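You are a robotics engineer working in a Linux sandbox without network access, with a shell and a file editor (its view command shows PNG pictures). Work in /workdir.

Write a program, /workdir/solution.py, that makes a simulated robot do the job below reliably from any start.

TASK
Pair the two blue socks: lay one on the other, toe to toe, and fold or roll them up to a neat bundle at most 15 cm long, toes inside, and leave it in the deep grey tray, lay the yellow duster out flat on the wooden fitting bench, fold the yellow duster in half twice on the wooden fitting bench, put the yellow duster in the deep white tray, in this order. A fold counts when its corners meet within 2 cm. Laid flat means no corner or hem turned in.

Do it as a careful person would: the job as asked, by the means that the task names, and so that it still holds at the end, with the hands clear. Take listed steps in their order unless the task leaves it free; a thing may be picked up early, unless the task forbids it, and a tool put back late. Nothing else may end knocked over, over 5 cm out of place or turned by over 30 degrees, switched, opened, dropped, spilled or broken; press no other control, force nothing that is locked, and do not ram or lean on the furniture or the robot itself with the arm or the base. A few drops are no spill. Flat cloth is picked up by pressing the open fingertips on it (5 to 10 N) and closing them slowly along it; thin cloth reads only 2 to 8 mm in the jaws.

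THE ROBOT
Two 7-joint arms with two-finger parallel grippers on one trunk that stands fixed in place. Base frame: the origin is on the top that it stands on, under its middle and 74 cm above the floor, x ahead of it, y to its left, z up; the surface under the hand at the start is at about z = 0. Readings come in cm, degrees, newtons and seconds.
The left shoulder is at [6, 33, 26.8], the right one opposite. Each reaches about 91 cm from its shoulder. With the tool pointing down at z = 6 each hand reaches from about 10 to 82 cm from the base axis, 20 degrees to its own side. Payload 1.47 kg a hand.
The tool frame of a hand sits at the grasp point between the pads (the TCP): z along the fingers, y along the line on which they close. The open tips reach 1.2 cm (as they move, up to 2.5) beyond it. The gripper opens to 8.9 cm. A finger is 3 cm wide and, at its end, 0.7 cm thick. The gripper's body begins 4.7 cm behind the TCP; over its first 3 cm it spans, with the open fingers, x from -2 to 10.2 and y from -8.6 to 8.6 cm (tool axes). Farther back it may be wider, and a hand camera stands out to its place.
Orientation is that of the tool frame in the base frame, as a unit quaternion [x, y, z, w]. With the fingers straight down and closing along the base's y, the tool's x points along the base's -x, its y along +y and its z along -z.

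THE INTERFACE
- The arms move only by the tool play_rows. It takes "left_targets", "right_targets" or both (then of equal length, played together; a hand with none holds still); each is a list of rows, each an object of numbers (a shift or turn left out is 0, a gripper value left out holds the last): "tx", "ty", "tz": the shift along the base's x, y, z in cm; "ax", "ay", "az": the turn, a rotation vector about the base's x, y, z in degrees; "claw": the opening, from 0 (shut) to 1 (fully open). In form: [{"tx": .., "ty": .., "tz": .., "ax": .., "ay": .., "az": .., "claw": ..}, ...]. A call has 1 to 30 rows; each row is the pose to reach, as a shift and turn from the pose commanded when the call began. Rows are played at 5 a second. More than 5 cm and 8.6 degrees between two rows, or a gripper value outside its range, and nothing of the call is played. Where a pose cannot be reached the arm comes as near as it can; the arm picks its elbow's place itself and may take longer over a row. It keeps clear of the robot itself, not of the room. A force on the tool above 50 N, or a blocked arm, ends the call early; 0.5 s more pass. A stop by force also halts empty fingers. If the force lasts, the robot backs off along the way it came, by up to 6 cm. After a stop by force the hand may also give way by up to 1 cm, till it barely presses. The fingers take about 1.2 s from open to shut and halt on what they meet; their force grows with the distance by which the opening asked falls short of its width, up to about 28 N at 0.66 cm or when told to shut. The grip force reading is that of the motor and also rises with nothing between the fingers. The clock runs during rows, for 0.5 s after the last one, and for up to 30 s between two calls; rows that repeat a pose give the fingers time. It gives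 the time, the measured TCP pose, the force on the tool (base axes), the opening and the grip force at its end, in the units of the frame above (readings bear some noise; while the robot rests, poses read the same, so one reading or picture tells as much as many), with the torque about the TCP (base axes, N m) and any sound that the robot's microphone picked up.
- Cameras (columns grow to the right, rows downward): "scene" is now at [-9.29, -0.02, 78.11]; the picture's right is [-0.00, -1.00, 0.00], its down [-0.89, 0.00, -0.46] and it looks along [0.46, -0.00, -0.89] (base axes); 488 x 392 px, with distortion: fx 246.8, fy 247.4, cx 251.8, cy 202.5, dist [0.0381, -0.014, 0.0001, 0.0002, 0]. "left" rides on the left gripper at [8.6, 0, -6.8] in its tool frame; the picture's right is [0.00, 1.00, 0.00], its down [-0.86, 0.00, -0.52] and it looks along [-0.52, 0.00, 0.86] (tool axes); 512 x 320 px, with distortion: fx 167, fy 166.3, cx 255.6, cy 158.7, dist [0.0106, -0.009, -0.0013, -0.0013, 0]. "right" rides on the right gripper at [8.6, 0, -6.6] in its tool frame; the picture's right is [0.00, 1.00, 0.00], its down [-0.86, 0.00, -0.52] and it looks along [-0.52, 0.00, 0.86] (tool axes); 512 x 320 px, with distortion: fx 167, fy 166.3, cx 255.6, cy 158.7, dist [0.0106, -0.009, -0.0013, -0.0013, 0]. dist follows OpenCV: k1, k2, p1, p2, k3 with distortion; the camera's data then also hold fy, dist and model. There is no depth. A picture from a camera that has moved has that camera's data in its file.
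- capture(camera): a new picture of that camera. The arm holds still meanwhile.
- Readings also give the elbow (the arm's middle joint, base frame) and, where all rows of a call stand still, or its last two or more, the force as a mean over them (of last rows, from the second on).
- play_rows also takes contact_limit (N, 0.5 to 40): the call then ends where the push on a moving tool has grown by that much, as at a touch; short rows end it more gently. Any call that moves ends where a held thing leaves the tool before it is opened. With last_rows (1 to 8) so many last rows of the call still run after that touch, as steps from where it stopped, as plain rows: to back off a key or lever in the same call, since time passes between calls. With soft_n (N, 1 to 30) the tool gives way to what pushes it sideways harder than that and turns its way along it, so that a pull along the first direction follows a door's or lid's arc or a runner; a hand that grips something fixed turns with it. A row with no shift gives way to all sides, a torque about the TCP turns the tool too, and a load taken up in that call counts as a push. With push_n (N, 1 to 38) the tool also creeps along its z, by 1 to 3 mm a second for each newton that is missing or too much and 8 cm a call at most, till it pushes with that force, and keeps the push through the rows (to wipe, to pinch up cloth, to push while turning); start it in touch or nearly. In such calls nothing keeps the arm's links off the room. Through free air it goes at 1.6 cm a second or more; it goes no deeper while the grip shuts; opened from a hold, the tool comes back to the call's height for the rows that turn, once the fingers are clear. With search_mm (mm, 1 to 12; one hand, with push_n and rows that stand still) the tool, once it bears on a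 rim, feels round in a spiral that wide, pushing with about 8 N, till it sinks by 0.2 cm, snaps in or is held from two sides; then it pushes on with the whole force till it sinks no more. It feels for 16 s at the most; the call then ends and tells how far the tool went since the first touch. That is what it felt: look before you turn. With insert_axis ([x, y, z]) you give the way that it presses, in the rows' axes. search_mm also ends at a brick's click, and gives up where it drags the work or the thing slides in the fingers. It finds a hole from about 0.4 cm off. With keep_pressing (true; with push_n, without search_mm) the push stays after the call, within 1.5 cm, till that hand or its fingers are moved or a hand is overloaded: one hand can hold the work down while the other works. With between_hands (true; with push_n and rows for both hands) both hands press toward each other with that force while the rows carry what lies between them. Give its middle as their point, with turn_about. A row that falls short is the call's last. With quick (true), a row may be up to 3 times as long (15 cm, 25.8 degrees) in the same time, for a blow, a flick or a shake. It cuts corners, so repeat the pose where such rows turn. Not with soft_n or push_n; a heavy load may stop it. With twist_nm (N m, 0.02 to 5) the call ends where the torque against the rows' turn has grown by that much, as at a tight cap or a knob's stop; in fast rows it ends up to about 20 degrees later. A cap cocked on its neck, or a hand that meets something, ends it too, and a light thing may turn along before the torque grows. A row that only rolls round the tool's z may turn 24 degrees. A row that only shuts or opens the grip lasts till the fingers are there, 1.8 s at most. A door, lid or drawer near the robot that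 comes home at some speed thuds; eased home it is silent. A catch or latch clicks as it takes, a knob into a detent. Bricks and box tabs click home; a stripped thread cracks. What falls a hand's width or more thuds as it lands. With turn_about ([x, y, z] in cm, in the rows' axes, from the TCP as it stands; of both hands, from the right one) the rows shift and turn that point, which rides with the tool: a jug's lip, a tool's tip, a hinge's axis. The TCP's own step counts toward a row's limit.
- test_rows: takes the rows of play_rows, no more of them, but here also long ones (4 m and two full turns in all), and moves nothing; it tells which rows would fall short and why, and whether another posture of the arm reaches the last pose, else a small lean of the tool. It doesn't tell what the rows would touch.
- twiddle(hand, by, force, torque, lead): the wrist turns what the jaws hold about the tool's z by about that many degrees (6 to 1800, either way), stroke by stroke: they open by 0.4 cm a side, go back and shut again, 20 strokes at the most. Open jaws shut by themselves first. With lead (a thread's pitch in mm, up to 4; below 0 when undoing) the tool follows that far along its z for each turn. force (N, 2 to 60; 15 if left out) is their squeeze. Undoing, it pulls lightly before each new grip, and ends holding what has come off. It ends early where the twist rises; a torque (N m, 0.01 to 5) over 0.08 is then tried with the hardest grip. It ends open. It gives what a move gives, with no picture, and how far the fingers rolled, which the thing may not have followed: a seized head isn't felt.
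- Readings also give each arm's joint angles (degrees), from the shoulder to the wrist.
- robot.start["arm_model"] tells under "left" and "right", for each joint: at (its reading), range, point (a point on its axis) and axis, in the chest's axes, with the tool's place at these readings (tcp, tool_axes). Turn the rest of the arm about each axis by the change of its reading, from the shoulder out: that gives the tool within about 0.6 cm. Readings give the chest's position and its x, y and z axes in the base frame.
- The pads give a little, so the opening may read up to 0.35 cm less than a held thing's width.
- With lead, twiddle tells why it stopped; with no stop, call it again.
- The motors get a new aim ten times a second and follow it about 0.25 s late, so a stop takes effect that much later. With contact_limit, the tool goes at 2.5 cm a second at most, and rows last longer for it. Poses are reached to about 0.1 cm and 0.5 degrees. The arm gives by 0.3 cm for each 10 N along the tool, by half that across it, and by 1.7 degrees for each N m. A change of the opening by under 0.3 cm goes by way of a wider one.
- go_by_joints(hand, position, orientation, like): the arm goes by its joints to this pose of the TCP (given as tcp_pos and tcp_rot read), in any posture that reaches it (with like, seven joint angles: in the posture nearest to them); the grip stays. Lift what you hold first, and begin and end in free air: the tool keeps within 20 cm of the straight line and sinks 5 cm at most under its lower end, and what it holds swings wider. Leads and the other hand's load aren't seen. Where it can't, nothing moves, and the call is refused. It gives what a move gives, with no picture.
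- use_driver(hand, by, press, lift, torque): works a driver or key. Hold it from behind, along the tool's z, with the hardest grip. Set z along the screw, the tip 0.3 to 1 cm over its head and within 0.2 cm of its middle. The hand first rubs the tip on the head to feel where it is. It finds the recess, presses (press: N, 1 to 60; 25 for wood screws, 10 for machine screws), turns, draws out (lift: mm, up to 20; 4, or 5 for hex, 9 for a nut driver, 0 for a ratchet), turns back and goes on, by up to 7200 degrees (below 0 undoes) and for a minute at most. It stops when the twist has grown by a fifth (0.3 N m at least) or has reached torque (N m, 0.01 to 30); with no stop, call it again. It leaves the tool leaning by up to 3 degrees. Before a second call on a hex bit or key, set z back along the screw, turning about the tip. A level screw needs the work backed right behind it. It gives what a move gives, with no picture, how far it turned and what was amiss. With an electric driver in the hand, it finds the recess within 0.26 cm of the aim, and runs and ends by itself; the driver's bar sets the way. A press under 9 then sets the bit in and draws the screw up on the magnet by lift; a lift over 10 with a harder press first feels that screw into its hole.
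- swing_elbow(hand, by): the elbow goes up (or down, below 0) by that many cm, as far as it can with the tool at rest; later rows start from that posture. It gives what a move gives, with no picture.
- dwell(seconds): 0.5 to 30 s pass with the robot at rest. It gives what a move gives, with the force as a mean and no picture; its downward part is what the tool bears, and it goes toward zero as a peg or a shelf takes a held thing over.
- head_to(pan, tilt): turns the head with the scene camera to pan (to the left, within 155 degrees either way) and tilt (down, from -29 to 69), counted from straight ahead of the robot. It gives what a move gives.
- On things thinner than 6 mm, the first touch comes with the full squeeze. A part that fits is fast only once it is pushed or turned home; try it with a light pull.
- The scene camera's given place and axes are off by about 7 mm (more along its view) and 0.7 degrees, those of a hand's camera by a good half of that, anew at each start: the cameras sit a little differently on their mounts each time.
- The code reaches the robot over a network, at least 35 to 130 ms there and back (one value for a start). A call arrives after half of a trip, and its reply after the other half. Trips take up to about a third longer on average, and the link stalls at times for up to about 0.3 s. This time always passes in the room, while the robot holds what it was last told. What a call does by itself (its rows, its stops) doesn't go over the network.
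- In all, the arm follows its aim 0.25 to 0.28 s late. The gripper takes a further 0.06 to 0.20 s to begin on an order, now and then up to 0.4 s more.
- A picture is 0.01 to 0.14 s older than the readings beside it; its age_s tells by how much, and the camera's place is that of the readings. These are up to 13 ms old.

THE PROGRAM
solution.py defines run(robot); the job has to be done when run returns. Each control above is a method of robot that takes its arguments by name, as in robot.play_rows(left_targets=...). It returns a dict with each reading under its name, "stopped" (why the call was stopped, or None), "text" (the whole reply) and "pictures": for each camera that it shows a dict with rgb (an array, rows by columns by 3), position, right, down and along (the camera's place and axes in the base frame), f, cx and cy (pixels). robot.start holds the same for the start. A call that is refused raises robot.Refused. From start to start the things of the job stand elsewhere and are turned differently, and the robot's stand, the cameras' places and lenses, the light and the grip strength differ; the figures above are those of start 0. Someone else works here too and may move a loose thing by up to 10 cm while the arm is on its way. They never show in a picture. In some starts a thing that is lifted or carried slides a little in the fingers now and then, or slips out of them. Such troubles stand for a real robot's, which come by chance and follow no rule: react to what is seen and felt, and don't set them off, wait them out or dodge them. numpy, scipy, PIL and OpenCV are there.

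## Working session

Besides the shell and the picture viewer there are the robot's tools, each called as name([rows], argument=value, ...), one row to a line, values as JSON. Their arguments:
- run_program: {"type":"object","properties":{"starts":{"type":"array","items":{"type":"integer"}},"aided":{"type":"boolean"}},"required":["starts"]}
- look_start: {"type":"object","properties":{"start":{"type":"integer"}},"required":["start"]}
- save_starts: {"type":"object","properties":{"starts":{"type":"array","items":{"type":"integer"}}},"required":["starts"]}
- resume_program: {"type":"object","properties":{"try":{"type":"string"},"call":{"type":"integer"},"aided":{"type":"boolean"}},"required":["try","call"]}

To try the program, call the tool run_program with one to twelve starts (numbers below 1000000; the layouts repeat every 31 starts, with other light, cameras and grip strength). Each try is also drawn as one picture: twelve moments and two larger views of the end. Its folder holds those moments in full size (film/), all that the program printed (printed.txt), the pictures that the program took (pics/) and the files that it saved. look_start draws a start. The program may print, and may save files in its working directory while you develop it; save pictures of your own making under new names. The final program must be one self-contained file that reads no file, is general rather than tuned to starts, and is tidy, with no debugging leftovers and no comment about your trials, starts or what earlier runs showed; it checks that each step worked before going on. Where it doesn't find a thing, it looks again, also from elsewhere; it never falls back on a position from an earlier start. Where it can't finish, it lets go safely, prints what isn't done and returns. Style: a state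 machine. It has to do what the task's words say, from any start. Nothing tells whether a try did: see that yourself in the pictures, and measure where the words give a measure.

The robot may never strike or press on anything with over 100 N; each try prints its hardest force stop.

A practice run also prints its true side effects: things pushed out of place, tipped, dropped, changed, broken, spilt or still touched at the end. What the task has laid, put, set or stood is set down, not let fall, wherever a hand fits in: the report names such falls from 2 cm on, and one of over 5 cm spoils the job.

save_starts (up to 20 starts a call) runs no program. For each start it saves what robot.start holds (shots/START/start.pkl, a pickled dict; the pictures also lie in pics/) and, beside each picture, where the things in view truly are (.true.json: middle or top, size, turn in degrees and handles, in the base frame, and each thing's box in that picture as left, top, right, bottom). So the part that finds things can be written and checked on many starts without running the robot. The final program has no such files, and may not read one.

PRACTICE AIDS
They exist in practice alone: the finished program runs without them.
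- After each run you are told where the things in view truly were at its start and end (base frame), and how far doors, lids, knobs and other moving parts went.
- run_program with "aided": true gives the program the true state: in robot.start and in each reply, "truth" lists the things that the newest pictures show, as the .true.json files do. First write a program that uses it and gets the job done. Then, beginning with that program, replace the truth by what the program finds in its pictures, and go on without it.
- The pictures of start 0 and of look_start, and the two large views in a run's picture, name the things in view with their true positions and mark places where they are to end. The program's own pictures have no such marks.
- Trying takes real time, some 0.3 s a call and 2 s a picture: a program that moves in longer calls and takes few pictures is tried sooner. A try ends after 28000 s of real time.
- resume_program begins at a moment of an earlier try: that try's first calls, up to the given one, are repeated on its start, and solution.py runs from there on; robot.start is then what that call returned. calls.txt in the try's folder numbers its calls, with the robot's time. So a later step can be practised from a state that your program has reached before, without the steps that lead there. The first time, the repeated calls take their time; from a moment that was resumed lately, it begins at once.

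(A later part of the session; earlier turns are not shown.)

```bash
cd /workdir && cat src/c_arms.py; cat dev/lab.py dev/e22.py dev/hooks.py dev/tail.py
```

```text
# --------------------------------------------------------------------------------------------
# Arms
# --------------------------------------------------------------------------------------------

PRESS = 0.45                # how far a pinch presses beyond the first touch
EMPTY = 0.15                # shut jaws that read less hold nothing


class Arms:
    """Moves, pinches and looks with either hand or both. Paths are given as {hand: [Pose, ...]}."""

    def __init__(self, robot):
        self.robot = robot
        self.room = None
        self.reading = robot.start
        self.aim = {hand: self.measured(hand) for hand in HANDS}
        self.opening = {hand: OPEN for hand in HANDS}
        self.leeway = 0.0       # how much of the arms' safety margin may be used up
        self.mount_errors = {hand: [] for hand in HANDS}

    def measured(self, hand):
        return np.array(self.reading[hand + "_tcp_pos"], float), Rotation.from_quat(self.reading[hand + "_tcp_rot"])

    def joints(self, hand):
        return np.array(self.reading[hand + "_joint angles"], float)

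    def arm(self, hand):
        return Arm.at_joints(hand, self.joints(hand))

    def force(self, hand):
        return np.array(self.reading.get(hand + "_mean force", self.reading[hand + "_ft_force"]), float)

    def width(self, hand):
        return float(self.reading[hand + "_gripper_width"])

    def holds(self, hand):
        return self.opening[hand] == 0.0

    def pose(self, hand):
        """The pose that a hand was told to take, with its turn counted the way that its wrist is wound."""
        pose = Pose.of_tool(*self.aim[hand], self.opening[hand])
        return replace(pose, turn=wrap(pose.turn, pose.turn - pose.roll(hand) + SIGN[hand] * self.joints(hand)[6]))

    def poses(self):
        return {hand: self.pose(hand) for hand in HANDS}

    def move(self, control, goals, **arguments):
        """Calls one of the robot's controls and returns why it stopped short of the goals, if it did."""
        try:
            self.reading = control(**arguments)
        except self.robot.Refused as refusal:
            raise NoWay(f"a move was refused: {refusal}")
        stopped = self.reading["stopped"]
        for hand in set(HANDS) - set(goals):
            if norm(self.measured(hand)[0] - self.aim[hand][0]) > 0.8:
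                self.aim[hand] = self.measured(hand)
        for hand, goal in goals.items():
            position, rotation = self.measured(hand)
            miss = norm(position - goal.tcp(self.opening[hand]))
            astray = stopped or miss > 0.8 or np.degrees((rotation * goal.rotation().inv()).magnitude()) > 3
            self.aim[hand] = (position, rotation) if astray else (goal.tcp(self.opening[hand]), goal.rotation())
            if miss > 2.0 and not stopped:
                stopped = f"the {hand} hand fell short"
        return stopped

    def play(self, rows, openings=None, **options):
        """Plays rows of poses, as many for each hand, with the jaws' opening for each row if it is to
        change. Returns why they were stopped, if they were."""
        def row(hand, pose, opening):
            position, rotation = self.aim[hand]
            values = (*(pose.tcp(opening) - position), *(pose.rotation() * rotation.inv()).as_rotvec(degrees=True), opening / OPEN)
            return dict(zip(("tx", "ty", "tz", "ax", "ay", "az", "claw"), map(float, values)))

        rows = {hand: list(zip(poses, repeat(self.opening[hand]) if openings is None else openings)) for hand, poses in rows.items()}
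        for first in range(0, len(next(iter(rows.values()))), 30):
            part = {hand: steps[first:first + 30] for hand, steps in rows.items()}
            targets = {hand + "_targets": [row(hand, *step) for step in steps] for hand, steps in part.items()}
            self.opening.update({hand: steps[-1][1] for hand, steps in part.items()})
            stopped = self.move(self.robot.play_rows, {hand: steps[-1][0] for hand, steps in part.items()}, **targets, **options)
            if stopped:
                return stopped
        return None

    def steer(self, rows, most_drift, **options):
        """Plays rows as far as they keep the arms clear, and sets elbows right on the way where they drift."""
        stalls = 0
        while stalls < 3:
            counts = {hand: self.safe_rows(hand, rows[hand], most_drift, alone=len(rows) == 1) for hand in rows}
            count = min(counts.values())
            stopped = self.play({hand: rows[hand][:count] for hand in rows}, **options)
            rows, stalls = {hand: rows[hand][count:] for hand in rows}, 1 if count else stalls + 1
            if stopped or not any(rows.values()):
                return stopped
            for hand in rows:
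                if counts[hand] == count and stalls < 3:
                    self.set_elbow(hand, self.room.swivel[hand] + (stalls - 1) * SWIVEL / 2)
        raise NoWay("an arm would touch something")

    def safe_rows(self, hand, rows, most_drift, alone):
        """How many of the rows can be played before the elbow has to be set right."""
        postures = follow(hand, self.joints(hand), rows, self.opening[hand])
        arm, unclear = Arm.at_joints(hand, postures), ~self.clear(hand, postures, alone)
        drift = np.abs(arm.swivel() - self.room.swivel[hand])
        if not unclear.any() and drift.max() < max(drift[0] + 3.0, most_drift):
            return len(rows)
        return np.argmax(np.r_[unclear, True] | np.r_[False, (drift > 10.0) & (arm.tip[:, 2] > 2.5)])

    def set_elbow(self, hand, swivel):
        """Brings an elbow to a swivel, in steps so small that the hand stays where it is."""
        pose = self.pose(hand)
        for _ in range(6):
            start, lack = self.joints(hand), swivel - self.arm(hand).swivel()
            if abs(lack) < 4.0:
                return
            between = swivel - lack + np.clip(lack, -13.0, 13.0)
            ends = self.room.postures(hand, replace(pose, swivel=between - self.room.swivel[hand]), self.opening[hand])
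            step = min(ends - start, key=lambda step: np.abs(step).max())
            posture = follow(hand, start + step * min(25.0 / np.abs(step).max(), 1.0), [pose], self.opening[hand])[0]
            if np.abs(posture - start).max() > 35.0 or not self.clear(hand, sweep(start, posture), alone=True).all():
                return
            self.swing(hand, pose, posture)
            if np.abs(self.joints(hand) - start).max() < 3.0:
                return

    def glide(self, paths, step=4.4):
        """Moves through the poses, step cm a row at most. Both hands pass their poses together."""
        stopped = self.steer(self.room.rows(self.poses(), paths, step), 22.0)
        if stopped:
            raise Setback(stopped)

    def feel(self, goals, step, force):
        """Moves toward the goals until a hand meets that much resistance; tells whether one did."""
        rows = in_rows(self.poses(), {hand: [goal] for hand, goal in goals.items()}, step)
        stopped = self.steer(rows, np.inf, contact_limit=force)
        if stopped and "as much as was asked" not in stopped:
            raise Setback(stopped)
        return bool(stopped)

    def clear(self, hand, postures, alone):
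        """Which postures keep an arm off the walls, and if it moves alone also off the other arm."""
        now, then, other = self.arm(hand), Arm.at_joints(hand, postures), self.arm(OTHER[hand])
        off_other = then.gap(other) + self.leeway > min(now.gap(other) - 0.5, -3.0)
        off_walls = self.room.off_walls(then) + self.leeway > np.minimum(self.room.off_walls(now) - 0.2, -0.6)
        return off_walls.all(axis=-1) & (off_other | (not alone))

    def swing(self, hand, goal, posture):
        """Goes to a pose by the joints."""
        if not self.clear(hand, sweep(self.joints(hand), posture), alone=True).all():
            raise NoWay(f"the {hand} arm would touch something")
        stopped = self.move(self.robot.go_by_joints, {hand: goal}, hand=hand, position=goal.tcp(self.opening[hand]).tolist(),
                            orientation=goal.rotation().as_quat().tolist(), like=posture.tolist())
        if stopped:
            raise Setback(stopped)

    def itinerary(self, legs):
        """How cramped it is to take the hands to poses one after the other, and the swings that do it."""
        joints, total, swings = {hand: self.joints(hand) for hand in HANDS}, 0.0, []
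        for hand, goal in legs:
            ends = self.room.postures(hand, goal, self.opening[hand])
            if norm(Arm.at_joints(hand, ends[0]).centres - Arm.at_joints(hand, joints[hand]).centres).max() > 1.5:
                cramp, way = self.room.route(hand, joints[hand], ends, Arm.at_joints(OTHER[hand], joints[OTHER[hand]]))
                swings += [(hand, Arm.at_joints(hand, stop).pose(self.opening[hand]), stop) for stop in way[:-1]] + [(hand, goal, way[-1])]
                total, joints[hand] = total + cramp, way[-1]
        return total, swings

    def rise(self, jaws):
        """Lifts the hands clear of the bench and sets their jaws. A hand that is held back by the robot's own parts slants toward home."""
        def paths(aside):
            return {hand: [replace(now.shifted(direction(self.room.home[hand].xy - now.xy) * aside * (now.z > TRAY_HEIGHT)), z=max(now.z, CLEAR))]
                    for hand, now in self.poses().items() if hand in hands}

        hands = [hand for hand, now in self.poses().items() if now.z < CLEAR - 1.5 or jaws[hand] != self.opening[hand]]
        self.opening.update(jaws)
        if hands:
            try:
                self.glide(paths(0.0))
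            except Setback:
                self.glide(paths(6.0))

    def travel(self, goals, openings=()):
        """Takes hands through free air to their goals, one after the other, and a hand without one home."""
        goals = {hand: self.room.within_reach(hand, replace(goal, z=max(goal.z, CLEAR))) for hand, goal in goals.items()}
        goals = {**self.room.home, **goals}
        self.rise({**self.opening, **dict(openings)})
        plans = []
        for by_home, (first, second) in product((0, 1), OTHER.items()):
            plans.append(self.itinerary([(second, self.room.home[second])] * by_home + [(first, goals[first]), (second, goals[second])]))
            if plans[-1][0] < 3 * STOP:
                break
        for hand, goal, posture in min(plans, key=lambda plan: plan[0])[1]:
            try:
                self.swing(hand, goal, posture)
            except NoWay:
                self.glide({hand: [unwound(hand, goal)]})

    def run_jaws(self, poses, openings):
        stopped = self.play(poses, openings)
        if stopped:
            raise Setback(stopped)

    def set_jaws(self, poses, opening, rest=1):
        """Slowly opens or closes the jaws with the fingertips kept at their height, then rests for some rows."""
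        now = min(max(self.width(hand) for hand in poses), OPEN)
        openings = [*np.linspace(now, opening, 2 + int(abs(opening - now) / 0.9)), *[opening] * rest]
        self.run_jaws({hand: [pose] * len(openings) for hand, pose in poses.items()}, openings)

    def touch(self, grips, top):
        """Lowers the fingertips onto cloth that is no higher than top; returns how high each hand met it."""
        self.glide({hand: [replace(grip, z=top + 0.3)] for hand, grip in grips.items()}, 3.0)
        heights = {}
        for hand, grip in grips.items():
            self.feel({hand: replace(grip, z=-0.3)}, 0.4, 3.5)
            heights[hand] = Pose.of_tool(*self.measured(hand), self.opening[hand]).z
        return heights

    def pinch(self, grips, top, press=PRESS):
        """Presses the open fingertips on cloth and closes them along it."""
        heights = self.touch(grips, top)
        self.set_jaws({hand: replace(grip, z=max(heights[hand] - press, 0.03)) for hand, grip in grips.items()}, 0.0, rest=2)
        self.check_hold(grips)

    def scoop(self, grips, inward, flap):
        """Takes layers of cloth by their edge: one fingertip presses them down and stays, while the
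        other sweeps the edge in along the bench."""
        heights = self.touch(grips, flap.top)

        def pose(hand, width):
            tilt = min(np.degrees(np.arcsin(np.clip((heights[hand] - flap.sink) / (width + FINGER_END), 0.0, 1.0))), 22.0)
            return by_finger(grips[hand].xy + inward * flap.opening / 2, heights[hand] - flap.press, inward, grips[hand].turn, tilt, width)

        widths = [*np.linspace(flap.opening, flap.thickness, 2 + int((flap.opening - flap.thickness) / 0.4)), *[flap.thickness] * 4]
        down = in_rows(self.poses(), {hand: [pose(hand, flap.opening)] * 2 for hand in grips}, 0.5)
        self.run_jaws(down, None)
        self.run_jaws({hand: [pose(hand, width) for width in widths] for hand in grips}, widths[:-4] + [0.0] * 4)
        self.check_hold(grips)

    def check_hold(self, hands):
        for hand in hands:
            if self.width(hand) < EMPTY:
                raise Setback(f"the {hand} hand holds nothing")

    def let_go(self, hands, opening):
        poses = {hand: self.pose(hand) for hand in hands}
        self.set_jaws(poses, opening)
        self.glide({hand: [pose.shifted(up=3), pose.shifted(up=8)] for hand, pose in poses.items()}, 2.7)

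    def open_from(self, hand, still, opening):
        """Opens the jaws so that the finger on one side stays where it is."""
        pose, now = self.pose(hand), self.width(hand)
        across = pose.axes()[1] * np.sign(pose.axes()[1][:2] @ still)
        widths = [*np.linspace(now, opening, 2 + int((opening - now) / 0.6)), opening]
        self.run_jaws({hand: [pose.shifted(across[:2] * (now - width) / 2, across[2] * (now - width) / 2) for width in widths]}, widths)

    def scene(self, pan, tilt=66.0):
        self.move(self.robot.head_to, {}, pan=pan, tilt=tilt)
        return self.picture("scene")

    def picture(self, camera):
        view = View(self.robot.capture(camera=camera)["pictures"][camera])
        if camera != "scene":
            self.correct(view, camera)
            view.block(self.arm(OTHER[camera]))
            for base in SHOULDER.values():
                view.block(Balls([[*base[:2], z] for z in (3, 9, 15, 21, 27)], [6.0, 6.0, 6.5, 8.5, 10.0]))
        if self.room:
            view.balance(self.room.bench)
        return view

    def correct(self, view, hand):
        tcp, rotation = self.measured(hand)
        if self.opening[hand] > 2.5:
            error = view.mount_error(tcp, rotation, self.width(hand))
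            if error is not None:
                self.mount_errors[hand].append(error)
        if self.mount_errors[hand]:
            view.position = view.position + rotation.apply(np.median(self.mount_errors[hand], axis=0))
        view.block_fingers(tcp, rotation, self.width(hand))

    def lookouts(self, hand, box):
        """The best poses from which a hand's camera has a box on the bench in view, clear of its fingers, each with its cost."""
        height, slant, roll = (v.ravel() for v in np.meshgrid((36.0, 44.0), np.arange(-24.0, 33.0, 8.0), np.arange(-135.0, 136.0, 22.5)))
        now, outward = self.pose(hand), direction(box.centre - SHOULDER[hand][:2])
        turn = heading(outward) + roll
        poses = Pose(np.zeros(2), 0.0, turn, unit(turn) * 13.0 + outward * slant[:, None])
        camera = raised(box.centre - outward * (height * np.tan(np.radians(slant)))[:, None], height)
        tool = np.stack(poses.axes(), -2)
        tip = camera - poses.tcp(OPEN) - CAMERA_IN_TOOL @ tool
        poses = replace(poses, xy=tip[:, :2], z=tip[:, 2])
        right, down, along = np.einsum("ct,ntb,nmb->cnm", CAMERA_AXES, tool, raised(box.corners(), 0.0) - camera[:, None])
        cut = np.max([np.abs(right) - 1.4 * along, -down - 0.88 * along, down - 0.13 * along], axis=(0, 2))
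        costs = (np.maximum(cut, 0.0) + height / 8 + np.abs(slant) / 4 + np.abs(turn - now.turn) / 90 + norm(poses.xy - now.xy) / 40
                 - 100 * np.minimum(self.room.margin(hand, poses, alone=True) - 1.5, 0.0))
        return [(costs[i], hand, poses.at(i)) for i in np.argsort(costs)[:4]]

    def look(self, box):
        """A picture of a part of the bench from above; by the hand that is holding something, if one is."""
        holding = [hand for hand in HANDS if self.holds(hand)]
        least, choice = np.inf, None
        for cost, hand, pose in sorted(chain(*(self.lookouts(hand, box) for hand in holding or HANDS)), key=lambda option: option[0]):
            if cost + 2 * STOP < least:
                ends = self.room.postures(hand, pose, OPEN)
                cost += 2 * self.room.route(hand, self.joints(hand), ends, self.room.idle[OTHER[hand]])[0]
                least, choice = min((least, choice), (cost, (hand, pose)), key=lambda option: option[0])
        hand, pose = choice
        self.travel({hand: pose, OTHER[hand]: self.room.aside(OTHER[hand], box, self.room.arm(hand, pose))}, {} if holding else {hand: OPEN})
        return self.picture(hand)
def look(J,tag='look'):
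    note(tag); J.shapes=J.find('duster'); return J.shapes[0]
def frame(J):
    sh=J.shapes[0]; v,u=(unit(wrap(sh.box.angle,heading(f),90.)) for f in J.folds); J.folds=[v,u]; return u,v
def report(J,r,tag,fresh=True):
    if fresh: look(J)
    u,v=frame(J); c=true_corners(r)
    if not hasattr(J,'order'):
        i=c[:,2].argmin(); s=1 if c[(i+1)%4,2]<c[i-1,2] else -1; J.order=[(i+s*k)%4 for k in range(4)]
    c=c[J.order]; e=c[1:,:2]-c[0,:2]; f=lambda a:','.join('%.1f'%x for x in a); top=[t for t in r.truth if 'duster' in t['name']][0]['top_z']
    m=norm(c[:,None,:2]-c[:,:2]).max()
    log('R',tag,'m%.1f'%m,'u',f(e@u),'v',f(e@v),'z',f(c[:,2]),'top',top,'size',f(J.shapes[0].extent(u)),'area',round(J.shapes[0].area)); return m
def one_hand(J,xy,turns,opening,leans=(np.zeros(2),),z=0.):
    opts=[]
    for h,t,l in product(HANDS,turns,leans):
        g=unwound(h,Pose(xy,z,t,l)); opts.append((min(J.room.margin(h,g,alone=True),1)+3*min(J.room.off_rims(g,opening),0.2)-norm(l)/100-abs(g.roll(h))/500-norm(J.arms.pose(h).xy-xy)/200-abs(J.arms.pose(h).turn-g.turn)/600,h,g))
    return best(opts)[1:]
def mid(J,r,way,off=(0,0),jaws=8.8,press=0.6,back=0.3,shut=0.,pace=0.9,wide=None,pics=True):
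    A=J.arms; u,v=frame(J); sh=J.shapes[0]; d=direction(u*way[0]+v*way[1]); note('mid')
    h,g=one_hand(J,sh.box.centre+u*off[0]+v*off[1],[heading(d)+90,heading(d)-90],jaws); A.travel({h:g},{h:jaws}); z=A.touch({h:g},2.6)[h]; p=replace(g,z=max(z-press,0.03))
    ws=[jaws,*np.linspace(jaws,shut,2+int(jaws/pace)),shut,shut]; A.run_jaws({h:[p]*len(ws)},ws); F=A.force(h)[2]; w=A.width(h); A.picture(h)
    A.glide({h:[p.shifted(up=2),p.shifted(up=12)]},1.5); A.picture(h); c=true_corners(r); w2=A.width(h)
    A.glide({h:[p.shifted(d*3,12),p.shifted(up=12)]},3.)
    z2=A.touch({h:g},3.5)[h]; A.picture(h); A.set_jaws({h:replace(g,z=z2-back)},wide or jaws); A.picture(h); A.glide({h:[replace(g,z=4.),replace(g,z=11.)]},2.)
    log('MID z%.2f F%.0f w%.2f>%.2f z2 %.2f hang'%(z,F,w,w2,z2),c[J.order,2]); return report(J,r,f'mid{way}{off} j{jaws} p{press} b{back}')
CAP=335; SKEW=0.
def trail_path(place,inward,L,lead,lean,drag=0.):
    far=L-1.0+drag; end=place.z
    pts=[(far+0.5*lead-3.,L+2.5,1),(far+0.5*lead-3.,L+.7,1),(far-0.5*lead-3.,L-1.6,1),(0.,end,1)] if lead>4 else [(far+1.,L+2.5,1),(far+1.,L+.7,1),(far+1.-lead,L-1.6,1),(0.,end,1)]
    if lead>4: pts=[(far+lead-3.,L+2.5,1),(far+lead-3.,L+.7,1),(far-3.,L-1.6,1),(0.,end,1)]
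    return [replace(place,xy=place.xy+inward*a,z=z,lean=inward*lean*k) for a,z,k in pts]
def layers(J,r,h,u,v,tag):
    J.arms.picture(h); c=true_corners(r)[J.order]; e=c[1:,:2]-c[0,:2]; f=lambda a:','.join('%.1f'%x for x in a); p=J.arms.pose(h)
    log('L',tag,'m%.1f'%norm(c[:,None,:2]-c[:,:2]).max(),'u',f(e@u),'v',f(e@v),'z',f(c[:,2]),'L1',f((c[0,:2]-p.xy)@np.array([u,v]).T),'h%.1f'%p.z,'w%.2f'%J.arms.width(h),'lean%.0f'%(p.lean@u))
def pick(J,xy,d,opening,L,leans=(0,45)):
    opts=[]
    for h,s in product(HANDS,(90,-90)):
        g=unwound(h,Pose(xy,0.,heading(d)+s)); R=J.room
        ms=[R.margin(h,q,alone=True) for q in (g,*[replace(g,xy=xy+d*a,z=z,lean=d*l) for l in leans for a,z in((L+2,L+2),(0,2))])]
        opts.append((np.minimum(ms,1).sum()+3*min(ms[0],1)+5*min(R.off_rims(g,opening),0.2)-abs(g.roll(h))/300,h,g))
    return best(opts)
def let(J,h,inward,jaws):
    A=J.arms; A.open_from(h,inward,jaws); p=A.pose(h); back=-p.axes()[2]*4.
    A.glide({h:[p.shifted(back[:2],back[2]),replace(p.shifted(back[:2],9.),lean=np.zeros(2))]},2.)
def by_middle(J,r,jaws,aside,off,lays):
    A=J.arms; R=J.room; sh=J.shapes[0]; note('middle'); v=unit(wrap(sh.box.angle,heading(J.folds[0]),90.)); L=(sh.extent(left_of(v))[0]-jaws)/2+off+1.0
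    opts=[]
    for u in(left_of(v),-left_of(v)):
        xy=sh.box.centre+v*aside+u*off; sc,h,g=pick(J,xy-u*2,u,jaws,L); opts.append((sc+min(R.free(sh.box.centre+u*18),4)/2,h,replace(g,xy=xy),u))
    _,h,g,u=best(opts); c=true_corners(r); lo,hi=[sorted([i for i in range(4) if ((c[i,:2]-sh.box.centre)@u>0)==k],key=lambda i:c[i,2]) for k in(0,1)]
    J.order=[lo[1],lo[0],hi[0],hi[1]]; o=c[J.order,:2]; B=np.array([u,v]).T
    g=J.reach_for('duster',sh,{h:g},jaws)[h]; q=(o-g.xy)@B; q[:2,0]*=-1
    log('L before len',q[:,0].round(1),'u',(q[1:,0]-q[0,0]).round(1),'v',(q[1:,1]-q[0,1]).round(1),'size',sh.extent(u).round(1),'L%.1f'%L)
    A.pinch({h:g},2.0,0.6); layers(J,r,h,u,v,'pinched'); A.glide({h:[replace(g,z=3.),replace(g,z=L+3.5)]},1.5); layers(J,r,h,u,v,'hang')
    for k,(lead,lean,end,step) in enumerate(lays):
        path=trail_path(replace(g,xy=g.xy-u*2,z=end),u,L,lead,lean); A.glide({h:path[:1]},2.5); A.glide({h:path[1:]},step); layers(J,r,h,u,v,f'lay{lead},{lean},{end},{step}')
    let(J,h,u,5.); J.folds=[v,u]; J.places['duster']=Box(g.xy+u*2,heading(u),V(17,17)); return report(J,r,f'FB j{jaws} a{aside} o{off}')
def trial(J,r,kind,bite,lead=4,lean=0,end=2.0):
    A=J.arms; u,v=frame(J); sh=J.shapes[0]; note('test'+kind)
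    d,aside={'A':(u,0*v),'B':(v,0*u),'C':(direction(u+v),0*u),'D':(-direction(u+v),0*u),'E':(-u,3*v),'F':(-v,3*u)}[kind]
    out=1.0 if kind in'ABC' else .4; flap=Flap(bite=bite+out,top=3.6,press=.4,thickness=1.4,sink=.2); edge=sh.end(-d)+aside-d*out; L=sh.extent(d)[0]-bite+1.
    sc,h,g=pick(J,edge+d*(flap.bite-OVERHANG)/2,d,flap.opening,L,(0,lean))
    if J.room.off_rims(g,flap.opening)<0: log('L norim'); return 0
    A.travel({h:g},{h:flap.opening}); A.scoop({h:g},d,flap); p=replace(A.pose(h),lean=np.zeros(2)); layers(J,r,h,u,v,'held'+kind)
    A.glide({h:[p.shifted(d*.3,2),replace(p.shifted(d*(L-3)*.7),z=L+3.5)]},1.5); layers(J,r,h,u,v,'hang')
    path=trail_path(replace(p,z=end),d,L,lead,lean); A.glide({h:path[:1]},2.5); A.glide({h:path[1:]},1.2); layers(J,r,h,u,v,'laid')
    let(J,h,d,flap.opening); return report(J,r,f'T{kind} b{bite} lead{lead} lean{lean}')
PEEK[0]=False
def main(r):
    Q=eval(open('/workdir/dev/plan.txt').read())[START]; log('VAR',Q)
    def survey(J):
        R,b=known_room(); J.room=J.arms.room=R; J.places['duster']=b; J.arms.travel({})
        if len(R.trays)<2: J.find_trays()
        J.find_tray=lambda n:R.trays[n]
        return J.inspect_duster
    Job.survey=survey; Job.accept=lambda J,shape: shape.area<2.6*J.halving.half.size.prod()/2**len(J.folds); globals()['FRESH_STARTS']=0
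    def force(J,nxt):
        if nxt==J.fold_in_quarter:
            try:
                m=by_middle(J,r,*Q['FB'])
                for a in Q['T']:
                    if r.t>CAP-15 or m>7: break
                    m=trial(J,r,*a)
            except Setback as e: log('SETBACK',e); J.put_down()
            return None
        return None if r.t>CAP-70 else nxt
    FORCE[0]=force; real_run(r)

import traceback, json
LAST=['']; FORCE=[None]; PEEK=[True]
STAGE={'stack_socks':1,'fold_toes':2,'fold_heels':3,'stow_socks':4,'fold_in_half':1,'fold_in_quarter':2,'stow_duster':3}
def hook(name):
    f=getattr(Job,name)
    def g(J):
        if name.startswith('inspect'): note(f'{name}{STAGE.get(LAST[0],0) if (name[8:]=="socks")==("sock" in LAST[0] or LAST[0] in("fold_toes","fold_heels")) else 0}')
        else: note(name); LAST[0]=name
        t=time.process_time()
        try: nxt=f(J)
        except Exception as e:
            log('SETBACK',e)
            if not isinstance(e,Setback): log(traceback.format_exc())
            raise
        log('CPU %.1f'%(time.process_time()-t))
        if name=='survey' and 'truth' in J.arms.robot.start:
            R=known_room()[0]; log('ROOM',J.room.wall_offsets-R.wall_offsets,[(k,round(float(norm(t.centre-R.trays[k].centre)),1)) for k,t in J.room.trays.items() if k in R.trays])
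        if name=='inspect_duster' and J.spread and nxt==J.spread_duster: log('SPREAD',J.spread.centre,heading(J.spread.ahead),J.spread.height)
        if name.startswith('inspect') and FORCE[0]: nxt=FORCE[0](J,nxt)
        return nxt
    g.__name__=name; setattr(Job,name,g)
for _n in [*ATTEMPTS,'inspect_socks','inspect_duster']: hook(_n)
_find=Job.find
def find(J,name):
    S=_find(J,name)
    if name=='duster' and J.folds: log('AX',(S[0].box.centre.round(1).tolist(),round(float(S[0].box.angle),1),round(float(heading(J.folds[-1])),1),round(float(heading(J.folds[0])),1),*J.halving.half.size.round(1).tolist()))
    log('SEEN',[(round(s.area),s.box.size.round(1).tolist(),round(float(norm(s.outline[::3,None]-s.outline[::3]).max()),1)) for s in S]); return S
Job.find=find
_ft=Job.find_tray
def find_tray(J,name):
    old=NOTE[0]; NOTE[0]='tray'
    try: t=_ft(J,name)
    finally: NOTE[0]=old
    log('TRAY',name,t.centre.round(1),t.angle); return t
Job.find_tray=find_tray
_scoop,_open=Arms.scoop,Arms.open_from
def peek(): return PEEK[0] and any(k in NOTE[0] for k in('stow_duster','quarter','test'))
def scoop(A,grips,*a):
    _scoop(A,grips,*a); log('HELD',*[A.width(h) for h in grips])
    if peek(): A.picture(next(iter(grips)))
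def open_from(A,hand,*a):
    if peek(): A.picture(hand)
    _open(A,hand,*a)
    if peek(): A.picture(hand)
Arms.scoop,Arms.open_from=scoop,open_from
def setvar(v):
    log('VAR',v)
    for k,x in v.items():
        if isinstance(x,dict) and not isinstance(globals().get(k),dict): globals()[k].__dict__.update(x)
        else: globals()[k]=x
def known_room():
    o=json.load(open('/workdir/dev/rooms.json'))[str(START%31)]; B=lambda b:Box(V(*b[0]),b[1],V(*b[2]))
    R=Room(B(o['bench'])); R.trays={k:B(t) for k,t in o['trays'].items()}; return R,Box(V(*o['duster']),0.,V(24,24))
def true_corners(r): return V(*[t for t in r.truth if 'duster' in t['name']][0]['own_corners'])


# ---- development aids ----
import os, time
np.set_printoptions(precision=2, suppress=True, linewidth=200)
START = int(os.getcwd().split('start')[-1].split('_')[0])
def log(*a):
    with open('log.txt','a') as f: print(*a,file=f)
class Spy:
    def __init__(s, robot):
        s.r=robot; s.start=robot.start; s.Refused=robot.Refused; s.n=0; s.truth=robot.start.get('truth'); s.t=0
    def __getattr__(s,name):
        def call(**k):
            t=time.time(); r=getattr(s.r,name)(**k); s.n+=1; s.t=r.get('time_s',s.t)
            hs=[h for h in HANDS if h+'_targets' in k or k.get('hand')==h]
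            n=max([len(k.get(h+'_targets',[])) for h in HANDS])
            log(f"[{s.n}] {name} {n or ''} r{time.time()-t:.0f} t{r.get('time_s','')} {(r.get('stopped') or '')[:90]} {' '.join(r.get('pictures',{}))}", *[f"{h[0]} {r.get(h+'_tcp_pos')} F{r.get(h+'_ft_force')} w{r.get(h+'_gripper_width')} g{r.get(h+'_gripper_force')} E{np.round(r.get(h+'_elbow',0)).astype(int).tolist()} J{np.round(r.get(h+'_joint angles',0)).astype(int).tolist()} M{r.get(h+'_wrist_torque')}".replace(', ',',') for h in hs])
            if name=='go_by_joints': log('     like',np.round(k['like']).astype(int).tolist())
            s.live=r.get('truth')
            if name=='capture' and isinstance(r.get('truth'),list):
                s.truth=r['truth']
                for t in r['truth']:
                    if 'own_corners' in t and t['name'][:4] in WATCH: log('     T',t['name'][:4],t['own_corners'],'top',t['top_z'],'open',t['lies_open'])
            return r
        return call
WATCH=['blue','yell']
_pic=Arms.picture
def _picture(self,camera):
    v=_pic(self,camera); v.tag=f'{self.robot.n:03d}'
    import pickle; os.makedirs('views',exist_ok=True)
    pickle.dump(dict(v.__dict__,rgb=np.clip(v.rgb+0.5,0,255).astype(np.uint8),blocked=np.packbits(v.blocked)),open(f'views/{v.tag}_{camera}_{NOTE[0]}.pkl','wb')); return v
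Arms.picture=_picture
NOTE=['']
def note(t): NOTE[0]=t; log('==',t)
real_run=globals().get('run')
def run(robot):
    import traceback
    r=Spy(robot); log('start',START,time.ctime())
    try: main(r)
    except Exception as e: log(traceback.format_exc()); print('EXC',repr(e)[:100])
    log('end',time.ctime())
def V(*a): return np.array(a,float)

def true_room(T):
    b=[t for t in T if 'bench' in t['name']][0]; R=Room(Box(V(*b['top'][:2]),b['yaw'],V(134,78)))
    for t in T:
        if 'tray' in t['name']: R.trays[t['name'].split()[1]]=Box(V(*t.get('centre',t.get('top'))[:2]),t['yaw'],V(21,20))
    return R
```

```bash
cd /workdir && cat dev/stages.py dev/rr.sh dev/t_exp.py; cat dev/plan.txt; python dev/stages.py 038; cat dev/sub.py
```

```text
exec(open('/workdir/dev/folds.py').read().split("if __name__")[0])
f=lambda a:' '.join('%4.1f'%x for x in np.ravel(a))
for run in sys.argv[1:]:
    for d,kind,o,A,c0,c1,c2,var,B,i in cases(run):
        M=lambda c:np.linalg.norm(c[:,None,:2]-c[:,:2],axis=-1).max()
        def line(tag,c,A): p=((c[o,:2]-c[o[0],:2])@A)[1:].T; return f'{tag} u{f(p[0])} v{f(p[1])} z{f(c[o,2])} m{M(c):.1f}'
        p1=(c1[o,:2]-c1[o[0],:2])@A; print(d[-3:],kind,'F1',f(p1[1]),f((p1[2]-p1[3])*[-1,1]),'|',line('F2',c2,A)); last=c2
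        for j in range(i+2,len(B)):
            n,T,b=B[j]
            if n in('jog','nudge') and T: print(' '*26,'|',line('J ',T[-1],A),'L1',f((T[-1][o[0],:2]-last[o[0],:2])@A),*re.findall(r'JOG (.*)',b)); last=T[-1]
            elif n=='stow_duster' and j+1<len(B) and B[j+1][1] and 'SETBACK' not in b:
                L=b.split('\n'); k=[n for n,l in enumerate(L) if l.startswith('HELD')][0]
                pos=lambda l:np.array(ast.literal_eval(re.search(r' [lr] (\[[^\]]*\])',l).group(1)))
                P=[pos(l) for l in L[k:] if 'play_rows' in l or 'go_by' in l]; held=pos(L[k-1]); v=P[-2][:2]-P[-3][:2]; v/=-np.hypot(*v); u=np.array([v[1],-v[0]])*np.sign(np.linalg.det(A)); A2=np.array([u,v]).T
                e=B[j+1][1][-1]; print(' '*26,'|',line('ST',e,A2),'from jaws',f(((last[o,:2]-held[:2])@A).T),'>',f(((e[o,:2]-P[-3][:2])@A2).T),*re.findall(r"'LAY': (\d)",var))
            elif n.startswith('peel'): break
#!/bin/bash
# rr.sh RUN: result lines of each start
cd /workdir; for d in runs/$1_start*; do s=${d##*start}; echo "--- $s L$((s%31)) $(grep -o ' t[0-9][0-9.]* ' $d/log.txt | tail -1) $(grep '^== ' $d/log.txt | grep -vE 'inspect|look|tray' | sed 's/== //; s/_duster//; s/fold_in_//; s/_socks/S/' | tr '\n' ' ')"; grep -E "^(R |SETBACK|\w*Error|NOIRON|${2:-XXX})" $d/log.txt | cut -c1-170; done
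import os,sys; os.makedirs('/tmp/x_start465',exist_ok=True); os.chdir('/tmp/x_start465'); open('log.txt','w')
exec(open('/workdir/dev/fake.py').read()); exec(open('/workdir/solution.py').read())
shift_since=lambda *a:np.zeros(2); tray_gone=lambda *a:False
def poly(P):
    g=Grid(P.mean(0),30.,0.1); m=np.zeros(g.points.shape[:2],np.uint8); cv2.fillPoly(m,[((P-g.origin)/0.1).round().astype(np.int32)[:,::-1]],1); return Shape(g,m>0,np.ones_like(m,bool))
def mock(l=0):
    r=Fake(l,False); J=Job(r); R=J.room=J.arms.room=r.room=layout(l); A=J.arms; A.travel({}); A.picture=lambda c:None; J.find_tray=lambda n:R.trays[n]
    S=Sites(R); i=S.score.argmax(); flat=poly(Box(S.centre[i],heading(S.ahead[i]),V(28.2,29.8)).corners()); J.find=lambda n:[flat]; J.inspect_duster()
    H=J.halving; J.folds=[H.over]; J.shapes=[poly(H.half.corners())]; e=unit(H.half.angle)*14
    r.truth=[dict(name='duster',top_z=1,own_corners=[[*(H.half.centre+H.over*7+e*s),z] for s,z in((1,.3),(1,.9),(-1,.9),(-1,.3))])]
    J.places['duster']=H.half
    def find(n): b=J.places['duster']; A.look(b); return [poly(Box(b.centre,H.half.angle,V(15.4,15.4)).corners())]
    J.find=find; return J,r
exec(sys.argv[1]); os.system('grep -v "^==" log.txt | cut -c1-150 | tail -%s'%os.environ.get('N',12))
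{527: {'JOG': [('side', 'u', 0.6), ('side', 'v', 0.6)], 'LAY': 0, 'HALVED': {'short': 4.8}, 'SWERVE': {True:V(0.3,1.4),False:V(0,1.3)}}, 531: {'JOG': [('side', 'u', 4.0), ('side', 'v', 4.0)], 'LAY': 1, 'HALVED': {'short': 4.8}, 'SWERVE': {True:V(0.3,1.4),False:V(0,1.3)}}, 534: {'JOG': [('back', 'u', 0.6), ('back', 'v', 0.6)], 'LAY': 2, 'HALVED': {'short': 4.8}, 'SWERVE': {True:V(0.3,1.4),False:V(0,1.3)}}, 535: {'JOG': [('vee', 'u', 0.6)], 'LAY': 0, 'HALVED': {'short': 4.8}, 'SWERVE': {True:V(0.3,1.4),False:V(0,1.3)}}, 536: {'JOG': [('side', 'v', 0.6), ('side', 'u', 0.6)], 'LAY': 1, 'HALVED': {'short': 4.8}, 'SWERVE': {True:V(0.3,1.4),False:V(0,1.3)}}, 542: {'JOG': [('side', 'u', 4.0), ('side', 'v', 4.0)], 'LAY': 2, 'HALVED': {'short': 4.8}, 'SWERVE': {True:V(0.3,1.4),False:V(0,1.3)}}, 546: {'JOG': [('back', 'u', 4.0), ('back', 'v', 4.0)], 'LAY': 0, 'HALVED': {'short': 4.8}, 'SWERVE': {True:V(0.3,1.4),False:V(0,1.3)}}, 547: {'JOG': [('vee', 'u', 4.0)], 'LAY': 1, 'HALVED': {'short': 4.8}, 'SWERVE': {True:V(0.3,1.4),False:V(0,1.3)}}, 553: {'JOG': [('side', 'u', 0.6), ('side', 'v', 0.6)], 'LAY': 2, 'HALVED': {'short': 4.8}, 'SWERVE': {True:V(0.3,1.4),False:V(0,1.3)}}, 538: {'JOG': [('vee', 'u', 1.5)], 'LAY': 0, 'HALVED': {'short': 4.8}, 'SWERVE': {True:V(0.3,1.4),False:V(0,1.3)}}, 529: {'JOG': [('back', 'u', 1.5), ('back', 'v', 1.5)], 'LAY': 1, 'HALVED': {'short': 4.8}, 'SWERVE': {True:V(0.3,1.4),False:V(0,1.3)}}, 540: {'JOG': [('side', 'u', 1.5), ('side', 'v', 1.5)], 'LAY': 2, 'HALVED': {'short': 4.8}, 'SWERVE': {True:V(0.3,1.4),False:V(0,1.3)}}}527 S F1  1.4 -1.0 -1.7  0.9 | F2 u 1.6  1.7  1.8 v-1.1  1.3  1.4 z 0.3  0.4  0.4  1.9 m2.4
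                           | J  u 1.6  1.0  0.9 v-1.2  1.3  1.4 z 0.3  0.5  0.5  1.9 m2.6 L1 -0.3 -0.0 side u 0.6 right way 3.9 rim 8.3
                           | J  u 1.5  1.0  0.9 v-1.0  1.3  1.3 z 0.3  0.5  0.3  1.8 m2.4 L1  0.1 -1.4 side v 0.6 right way 3.8 rim 24.8
                           | ST u 2.2  2.0  1.3 v-2.3  1.0  1.2 z 0.7  0.7  0.8  1.5 m3.6 from jaws  4.8  6.4  5.8  5.7 11.0 10.1 12.3 12.4 >  5.3  7.5  7.3  6.6 10.1  7.7 11.0 11.2 0
529 S F1  0.6 -0.3 -0.9 -1.4 | F2 u 0.6  3.1  0.9 v-0.1 -0.1  2.2 z 0.3  0.7  0.5  2.0 m3.3
                           | J  u 0.4  2.8  0.4 v-0.2  0.1  2.4 z 0.3  0.7  0.3  1.8 m3.4 L1 -1.6  0.2 back u 1.5 left way 5.5 rim 22.0
                           | J  u 0.4  2.6  0.6 v-0.4 -0.2  1.7 z 0.3  0.7  0.3  1.8 m2.9 L1 -0.1 -0.2 back v 1.5 right way 5.6 rim 37.8
                           | ST u 1.0  2.9  0.8 v-1.9 -1.9  0.9 z 0.8  0.9  2.1  3.0 m3.4 from jaws  3.9  4.4  6.5  4.5 11.3 10.9 11.1 13.0 >  7.1  8.1 10.0  7.9  9.5  7.6  7.6 10.4 1
531 S F1  0.7  0.1 -1.1 -0.0 | F2 u 0.8  2.3  0.6 v-0.0  2.2  2.6 z 0.3  0.7  0.3  0.9 m3.2
                           | J  u 0.5  1.9  0.3 v-0.1  1.8  2.5 z 0.3  0.8  0.3  1.6 m2.7 L1 -0.4 -0.1 side u 4.0 right way 4.2 rim 49.5
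                           | J  u 0.6  1.9  0.3 v-0.1  1.8  2.2 z 0.3  0.8  0.3  1.2 m2.6 L1  0.3 -1.7 side v 4.0 right way 4.9 rim 36.8
                           | ST u 1.2  4.1  2.0 v-3.5 -2.6 -1.8 z 0.8  1.0  0.7  1.4 m4.9 from jaws  2.1  2.7  4.0  2.3 11.5 11.3 13.3 13.7 >  4.3  5.5  8.4  6.3 12.8  9.4 10.2 11.1 1
534 S F1  0.8 -0.2 -0.9  0.4 | F2 u 1.0  1.6  0.6 v-0.2  1.6  1.4 z 0.3  0.7  0.6  2.4 m2.3
                           | J  u 0.7  1.5  0.4 v-0.4  1.7  1.6 z 0.3  0.6  0.6  2.4 m2.3 L1 -0.7  0.1 back u 0.6 left way 4.5 rim 30.9
                           | J  u 0.8  1.4  0.3 v-0.5  1.7  1.4 z 0.3  0.3  0.3  1.9 m2.3 L1  0.1 -0.2 back v 0.6 left way 4.8 rim 35.2
                           | ST u 1.5  3.5  2.0 v-2.7 -2.0 -1.3 z 0.7  0.7  0.7  2.4 m4.0 from jaws  3.9  4.7  5.3  4.2 11.2 10.7 12.9 12.6 >  4.7  6.3  8.2  6.7 12.0  9.3 10.0 10.7 2
535 S F1  0.8  0.5 -0.9  0.3 | F2 u 0.9  2.8  1.0 v 0.5  3.1  3.1 z 0.3  0.7  0.3  0.8 m4.2
                           | J  u 0.8  2.8  0.7 v 0.5  2.5  3.2 z 0.3  0.7  0.3  0.4 m3.7 L1 -0.9 -2.4 vee u 0.6 right way 6.1 rim 35.9
                           | ST u 0.6  3.7  0.7 v-0.2  1.1  2.9 z 0.7  1.2  0.7  0.7 m3.9 from jaws  2.6  3.4  5.4  3.3 10.8 11.3 13.3 14.0 >  5.7  6.2  9.4  6.4  8.7  8.5  9.8 11.7 0
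536 S F1  0.5  0.1 -1.1  0.4 | F2 u 0.6  1.9  0.5 v-0.0  2.5  2.6 z 0.3  0.8  0.3  0.7 m3.1
                           | J  u 0.6  2.1  0.6 v-0.2  2.1  2.3 z 0.3  0.8  0.3  0.6 m2.9 L1  0.3 -1.8 side v 0.6 right way 4.8 rim 36.9
                           | J  u 0.6  2.2 -0.2 v-0.2  1.9  2.1 z 0.3  0.8  0.3  0.3 m2.9 L1 -0.5 -0.2 side u 0.6 right way 4.0 rim 49.5
                           | ST u 2.1  4.1  1.8 v-3.0 -1.0 -0.6 z 0.7  0.8  0.7  1.1 m4.2 from jaws  3.6  4.3  5.8  3.4 11.2 11.1 13.2 13.3 >  3.2  5.3  7.3  5.0 12.6  9.6 11.6 12.0 1
538 L F1  0.8 -0.2 -1.3  0.8 | F2 u 1.0  1.7  1.5 v-0.2  1.6  1.4 z 0.3  0.6  0.6  2.4 m2.3
                           | J  u 0.9  1.5  1.4 v-0.3  1.4  1.3 z 0.3  0.5  0.4  2.3 m2.0 L1 -1.5 -1.8 vee u 1.5 right way 5.4 rim 36.6
                           | ST u 2.5  3.9  3.5 v-3.7 -2.8 -2.3 z 1.0  0.7  0.7  2.3 m4.7 from jaws  4.2  5.1  5.6  5.6 10.3 10.0 11.7 11.6 >  4.1  6.6  8.0  7.6 11.5  7.8  8.8  9.2 0
540 S F1  1.1 -0.8 -1.1  0.1 | F2 u 1.2  2.9  1.1 v-0.5  0.9  0.8 z 0.3  0.7  1.0  2.0 m3.0
                           | J  u 1.0  2.5  1.0 v-0.7  0.6  0.8 z 0.3  0.8  0.3  2.1 m2.6 L1 -0.7 -0.1 side u 1.5 left way 4.4 rim 42.8
                           | J  u 0.9  2.7  1.0 v-0.7  0.4  0.8 z 0.3  0.8  1.2  2.1 m2.7 L1  0.1 -0.9 side v 1.5 right way 3.5 rim 42.3
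                           | ST u 2.0  2.2  0.6 v-1.6  1.2  1.9 z 0.7  0.7  1.1  1.8 m3.8 from jaws  4.3  5.2  7.0  5.3 11.0 10.3 11.3 11.8 >  3.9  5.9  6.2  4.5  9.4  7.8 10.6 11.3 2
542 S F1  0.4 -0.1 -0.8  0.3 | F2 u 0.5  2.9  1.6 v-0.1  1.1  1.2 z 0.3  0.8  0.5  1.6 m3.1
                           | J  u 0.5  2.7  1.3 v-0.3  0.9  1.1 z 0.3  0.8  0.3  1.7 m2.9 L1 -0.7 -0.1 side u 4.0 right way 4.6 rim 47.4
                           | J  u 0.5  2.9  1.2 v-0.3  0.6  0.8 z 0.3  0.7  0.3  1.6 m2.9 L1  0.0 -0.9 side v 4.0 right way 3.9 rim 36.4
                           | ST u 1.3  3.8  1.8 v-0.2  0.9  2.2 z 0.7  1.0  0.7  1.6 m3.9 from jaws  4.2  4.6  7.0  5.4 11.1 10.8 11.7 11.9 >  4.5  5.8  8.3  6.3  8.8  8.6  9.7 11.0 2
546 S F1  0.6  0.4 -1.1  0.2 | F2 u 0.6  0.8 -0.6 v 0.4  2.3  2.1 z 0.3  0.9  0.4  1.1 m2.4
                           | J  u 0.6  0.4 -1.0 v 0.2  2.1  2.1 z 0.3  0.9  0.4  1.0 m2.5 L1 -1.0  0.1 back u 4.0 right way 4.1 rim 44.8
                           | J  u 0.8  0.7 -0.8 v 0.3  1.9  2.0 z 0.3  0.9  0.3  0.8 m2.4 L1  0.1 -0.5 back v 4.0 right way 5.1 rim 43.5
                           | ST u 1.3  1.5 -0.7 v-0.2  2.6  3.0 z 0.7  1.2  0.7  1.0 m3.8 from jaws  3.6  4.5  4.3  2.8 11.1 11.4 13.0 13.1 >  5.6  6.9  7.1  5.0  8.9  8.7 11.6 12.0 0
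547 S F1  0.7  0.1 -1.0  0.3 | F2 u 0.7  2.8  1.4 v 0.3  2.1  2.3 z 0.3  0.8  0.3  0.9 m3.5
                           | J  u 0.4  2.2  0.7 v-0.2  1.4  2.0 z 0.3  0.8  0.3  0.8 m2.6 L1 -1.3 -1.8 vee u 4.0 right way 5.7 rim 37.1
                           | ST u 1.2  3.0  0.9 v-0.4  1.9  2.5 z 0.7  0.9  0.7  1.1 m3.6 from jaws  3.8  4.2  6.1  4.6 11.0 10.8 12.4 13.0 >  3.5  4.8  6.6  4.5  9.8  9.4 11.7 12.3 1
553 S F1  1.0  0.6 -1.1  0.8 | F2 u 1.0  2.8  0.9 v 0.8  2.8  2.6 z 0.3  0.6  0.3  1.1 m3.9
                           | J  u 0.9  2.7  0.9 v 0.5  2.6  2.6 z 0.3  0.7  0.3  1.3 m3.7 L1 -0.3  0.1 side u 0.6 right way 4.3 rim 43.8
                           | J  u 0.8  2.7  0.8 v 0.5  2.4  2.5 z 0.3  0.8  0.3  1.2 m3.6 L1  0.4 -1.6 side v 0.6 right way 4.2 rim 29.6
                           | ST u 1.3  2.8  0.6 v 2.6  7.0  7.4 z 0.7  1.3  0.7  0.9 m7.5 from jaws  3.6  4.4  6.3  4.4 10.6 11.0 13.0 13.0 >  3.2  4.6  6.0  3.8  4.1  6.8 11.1 11.6 2
def sub(f,a,b,n=1):
    f='/workdir/src/'+f.replace('.py','')+'.py' if '/' not in f else f
    s=open(f).read(); assert s.count(a)>=1,(f,a); open(f,'w').write(s.replace(a,b) if n==0 else s.replace(a,b,n))
def cut(f,a,b,new):
    f='/workdir/src/'+f.replace('.py','')+'.py' if '/' not in f else f
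    s=open(f).read(); i=s.index(a); j=s.index(b,i) if b else len(s); open(f,'w').write(s[:i]+new+s[j:])
```

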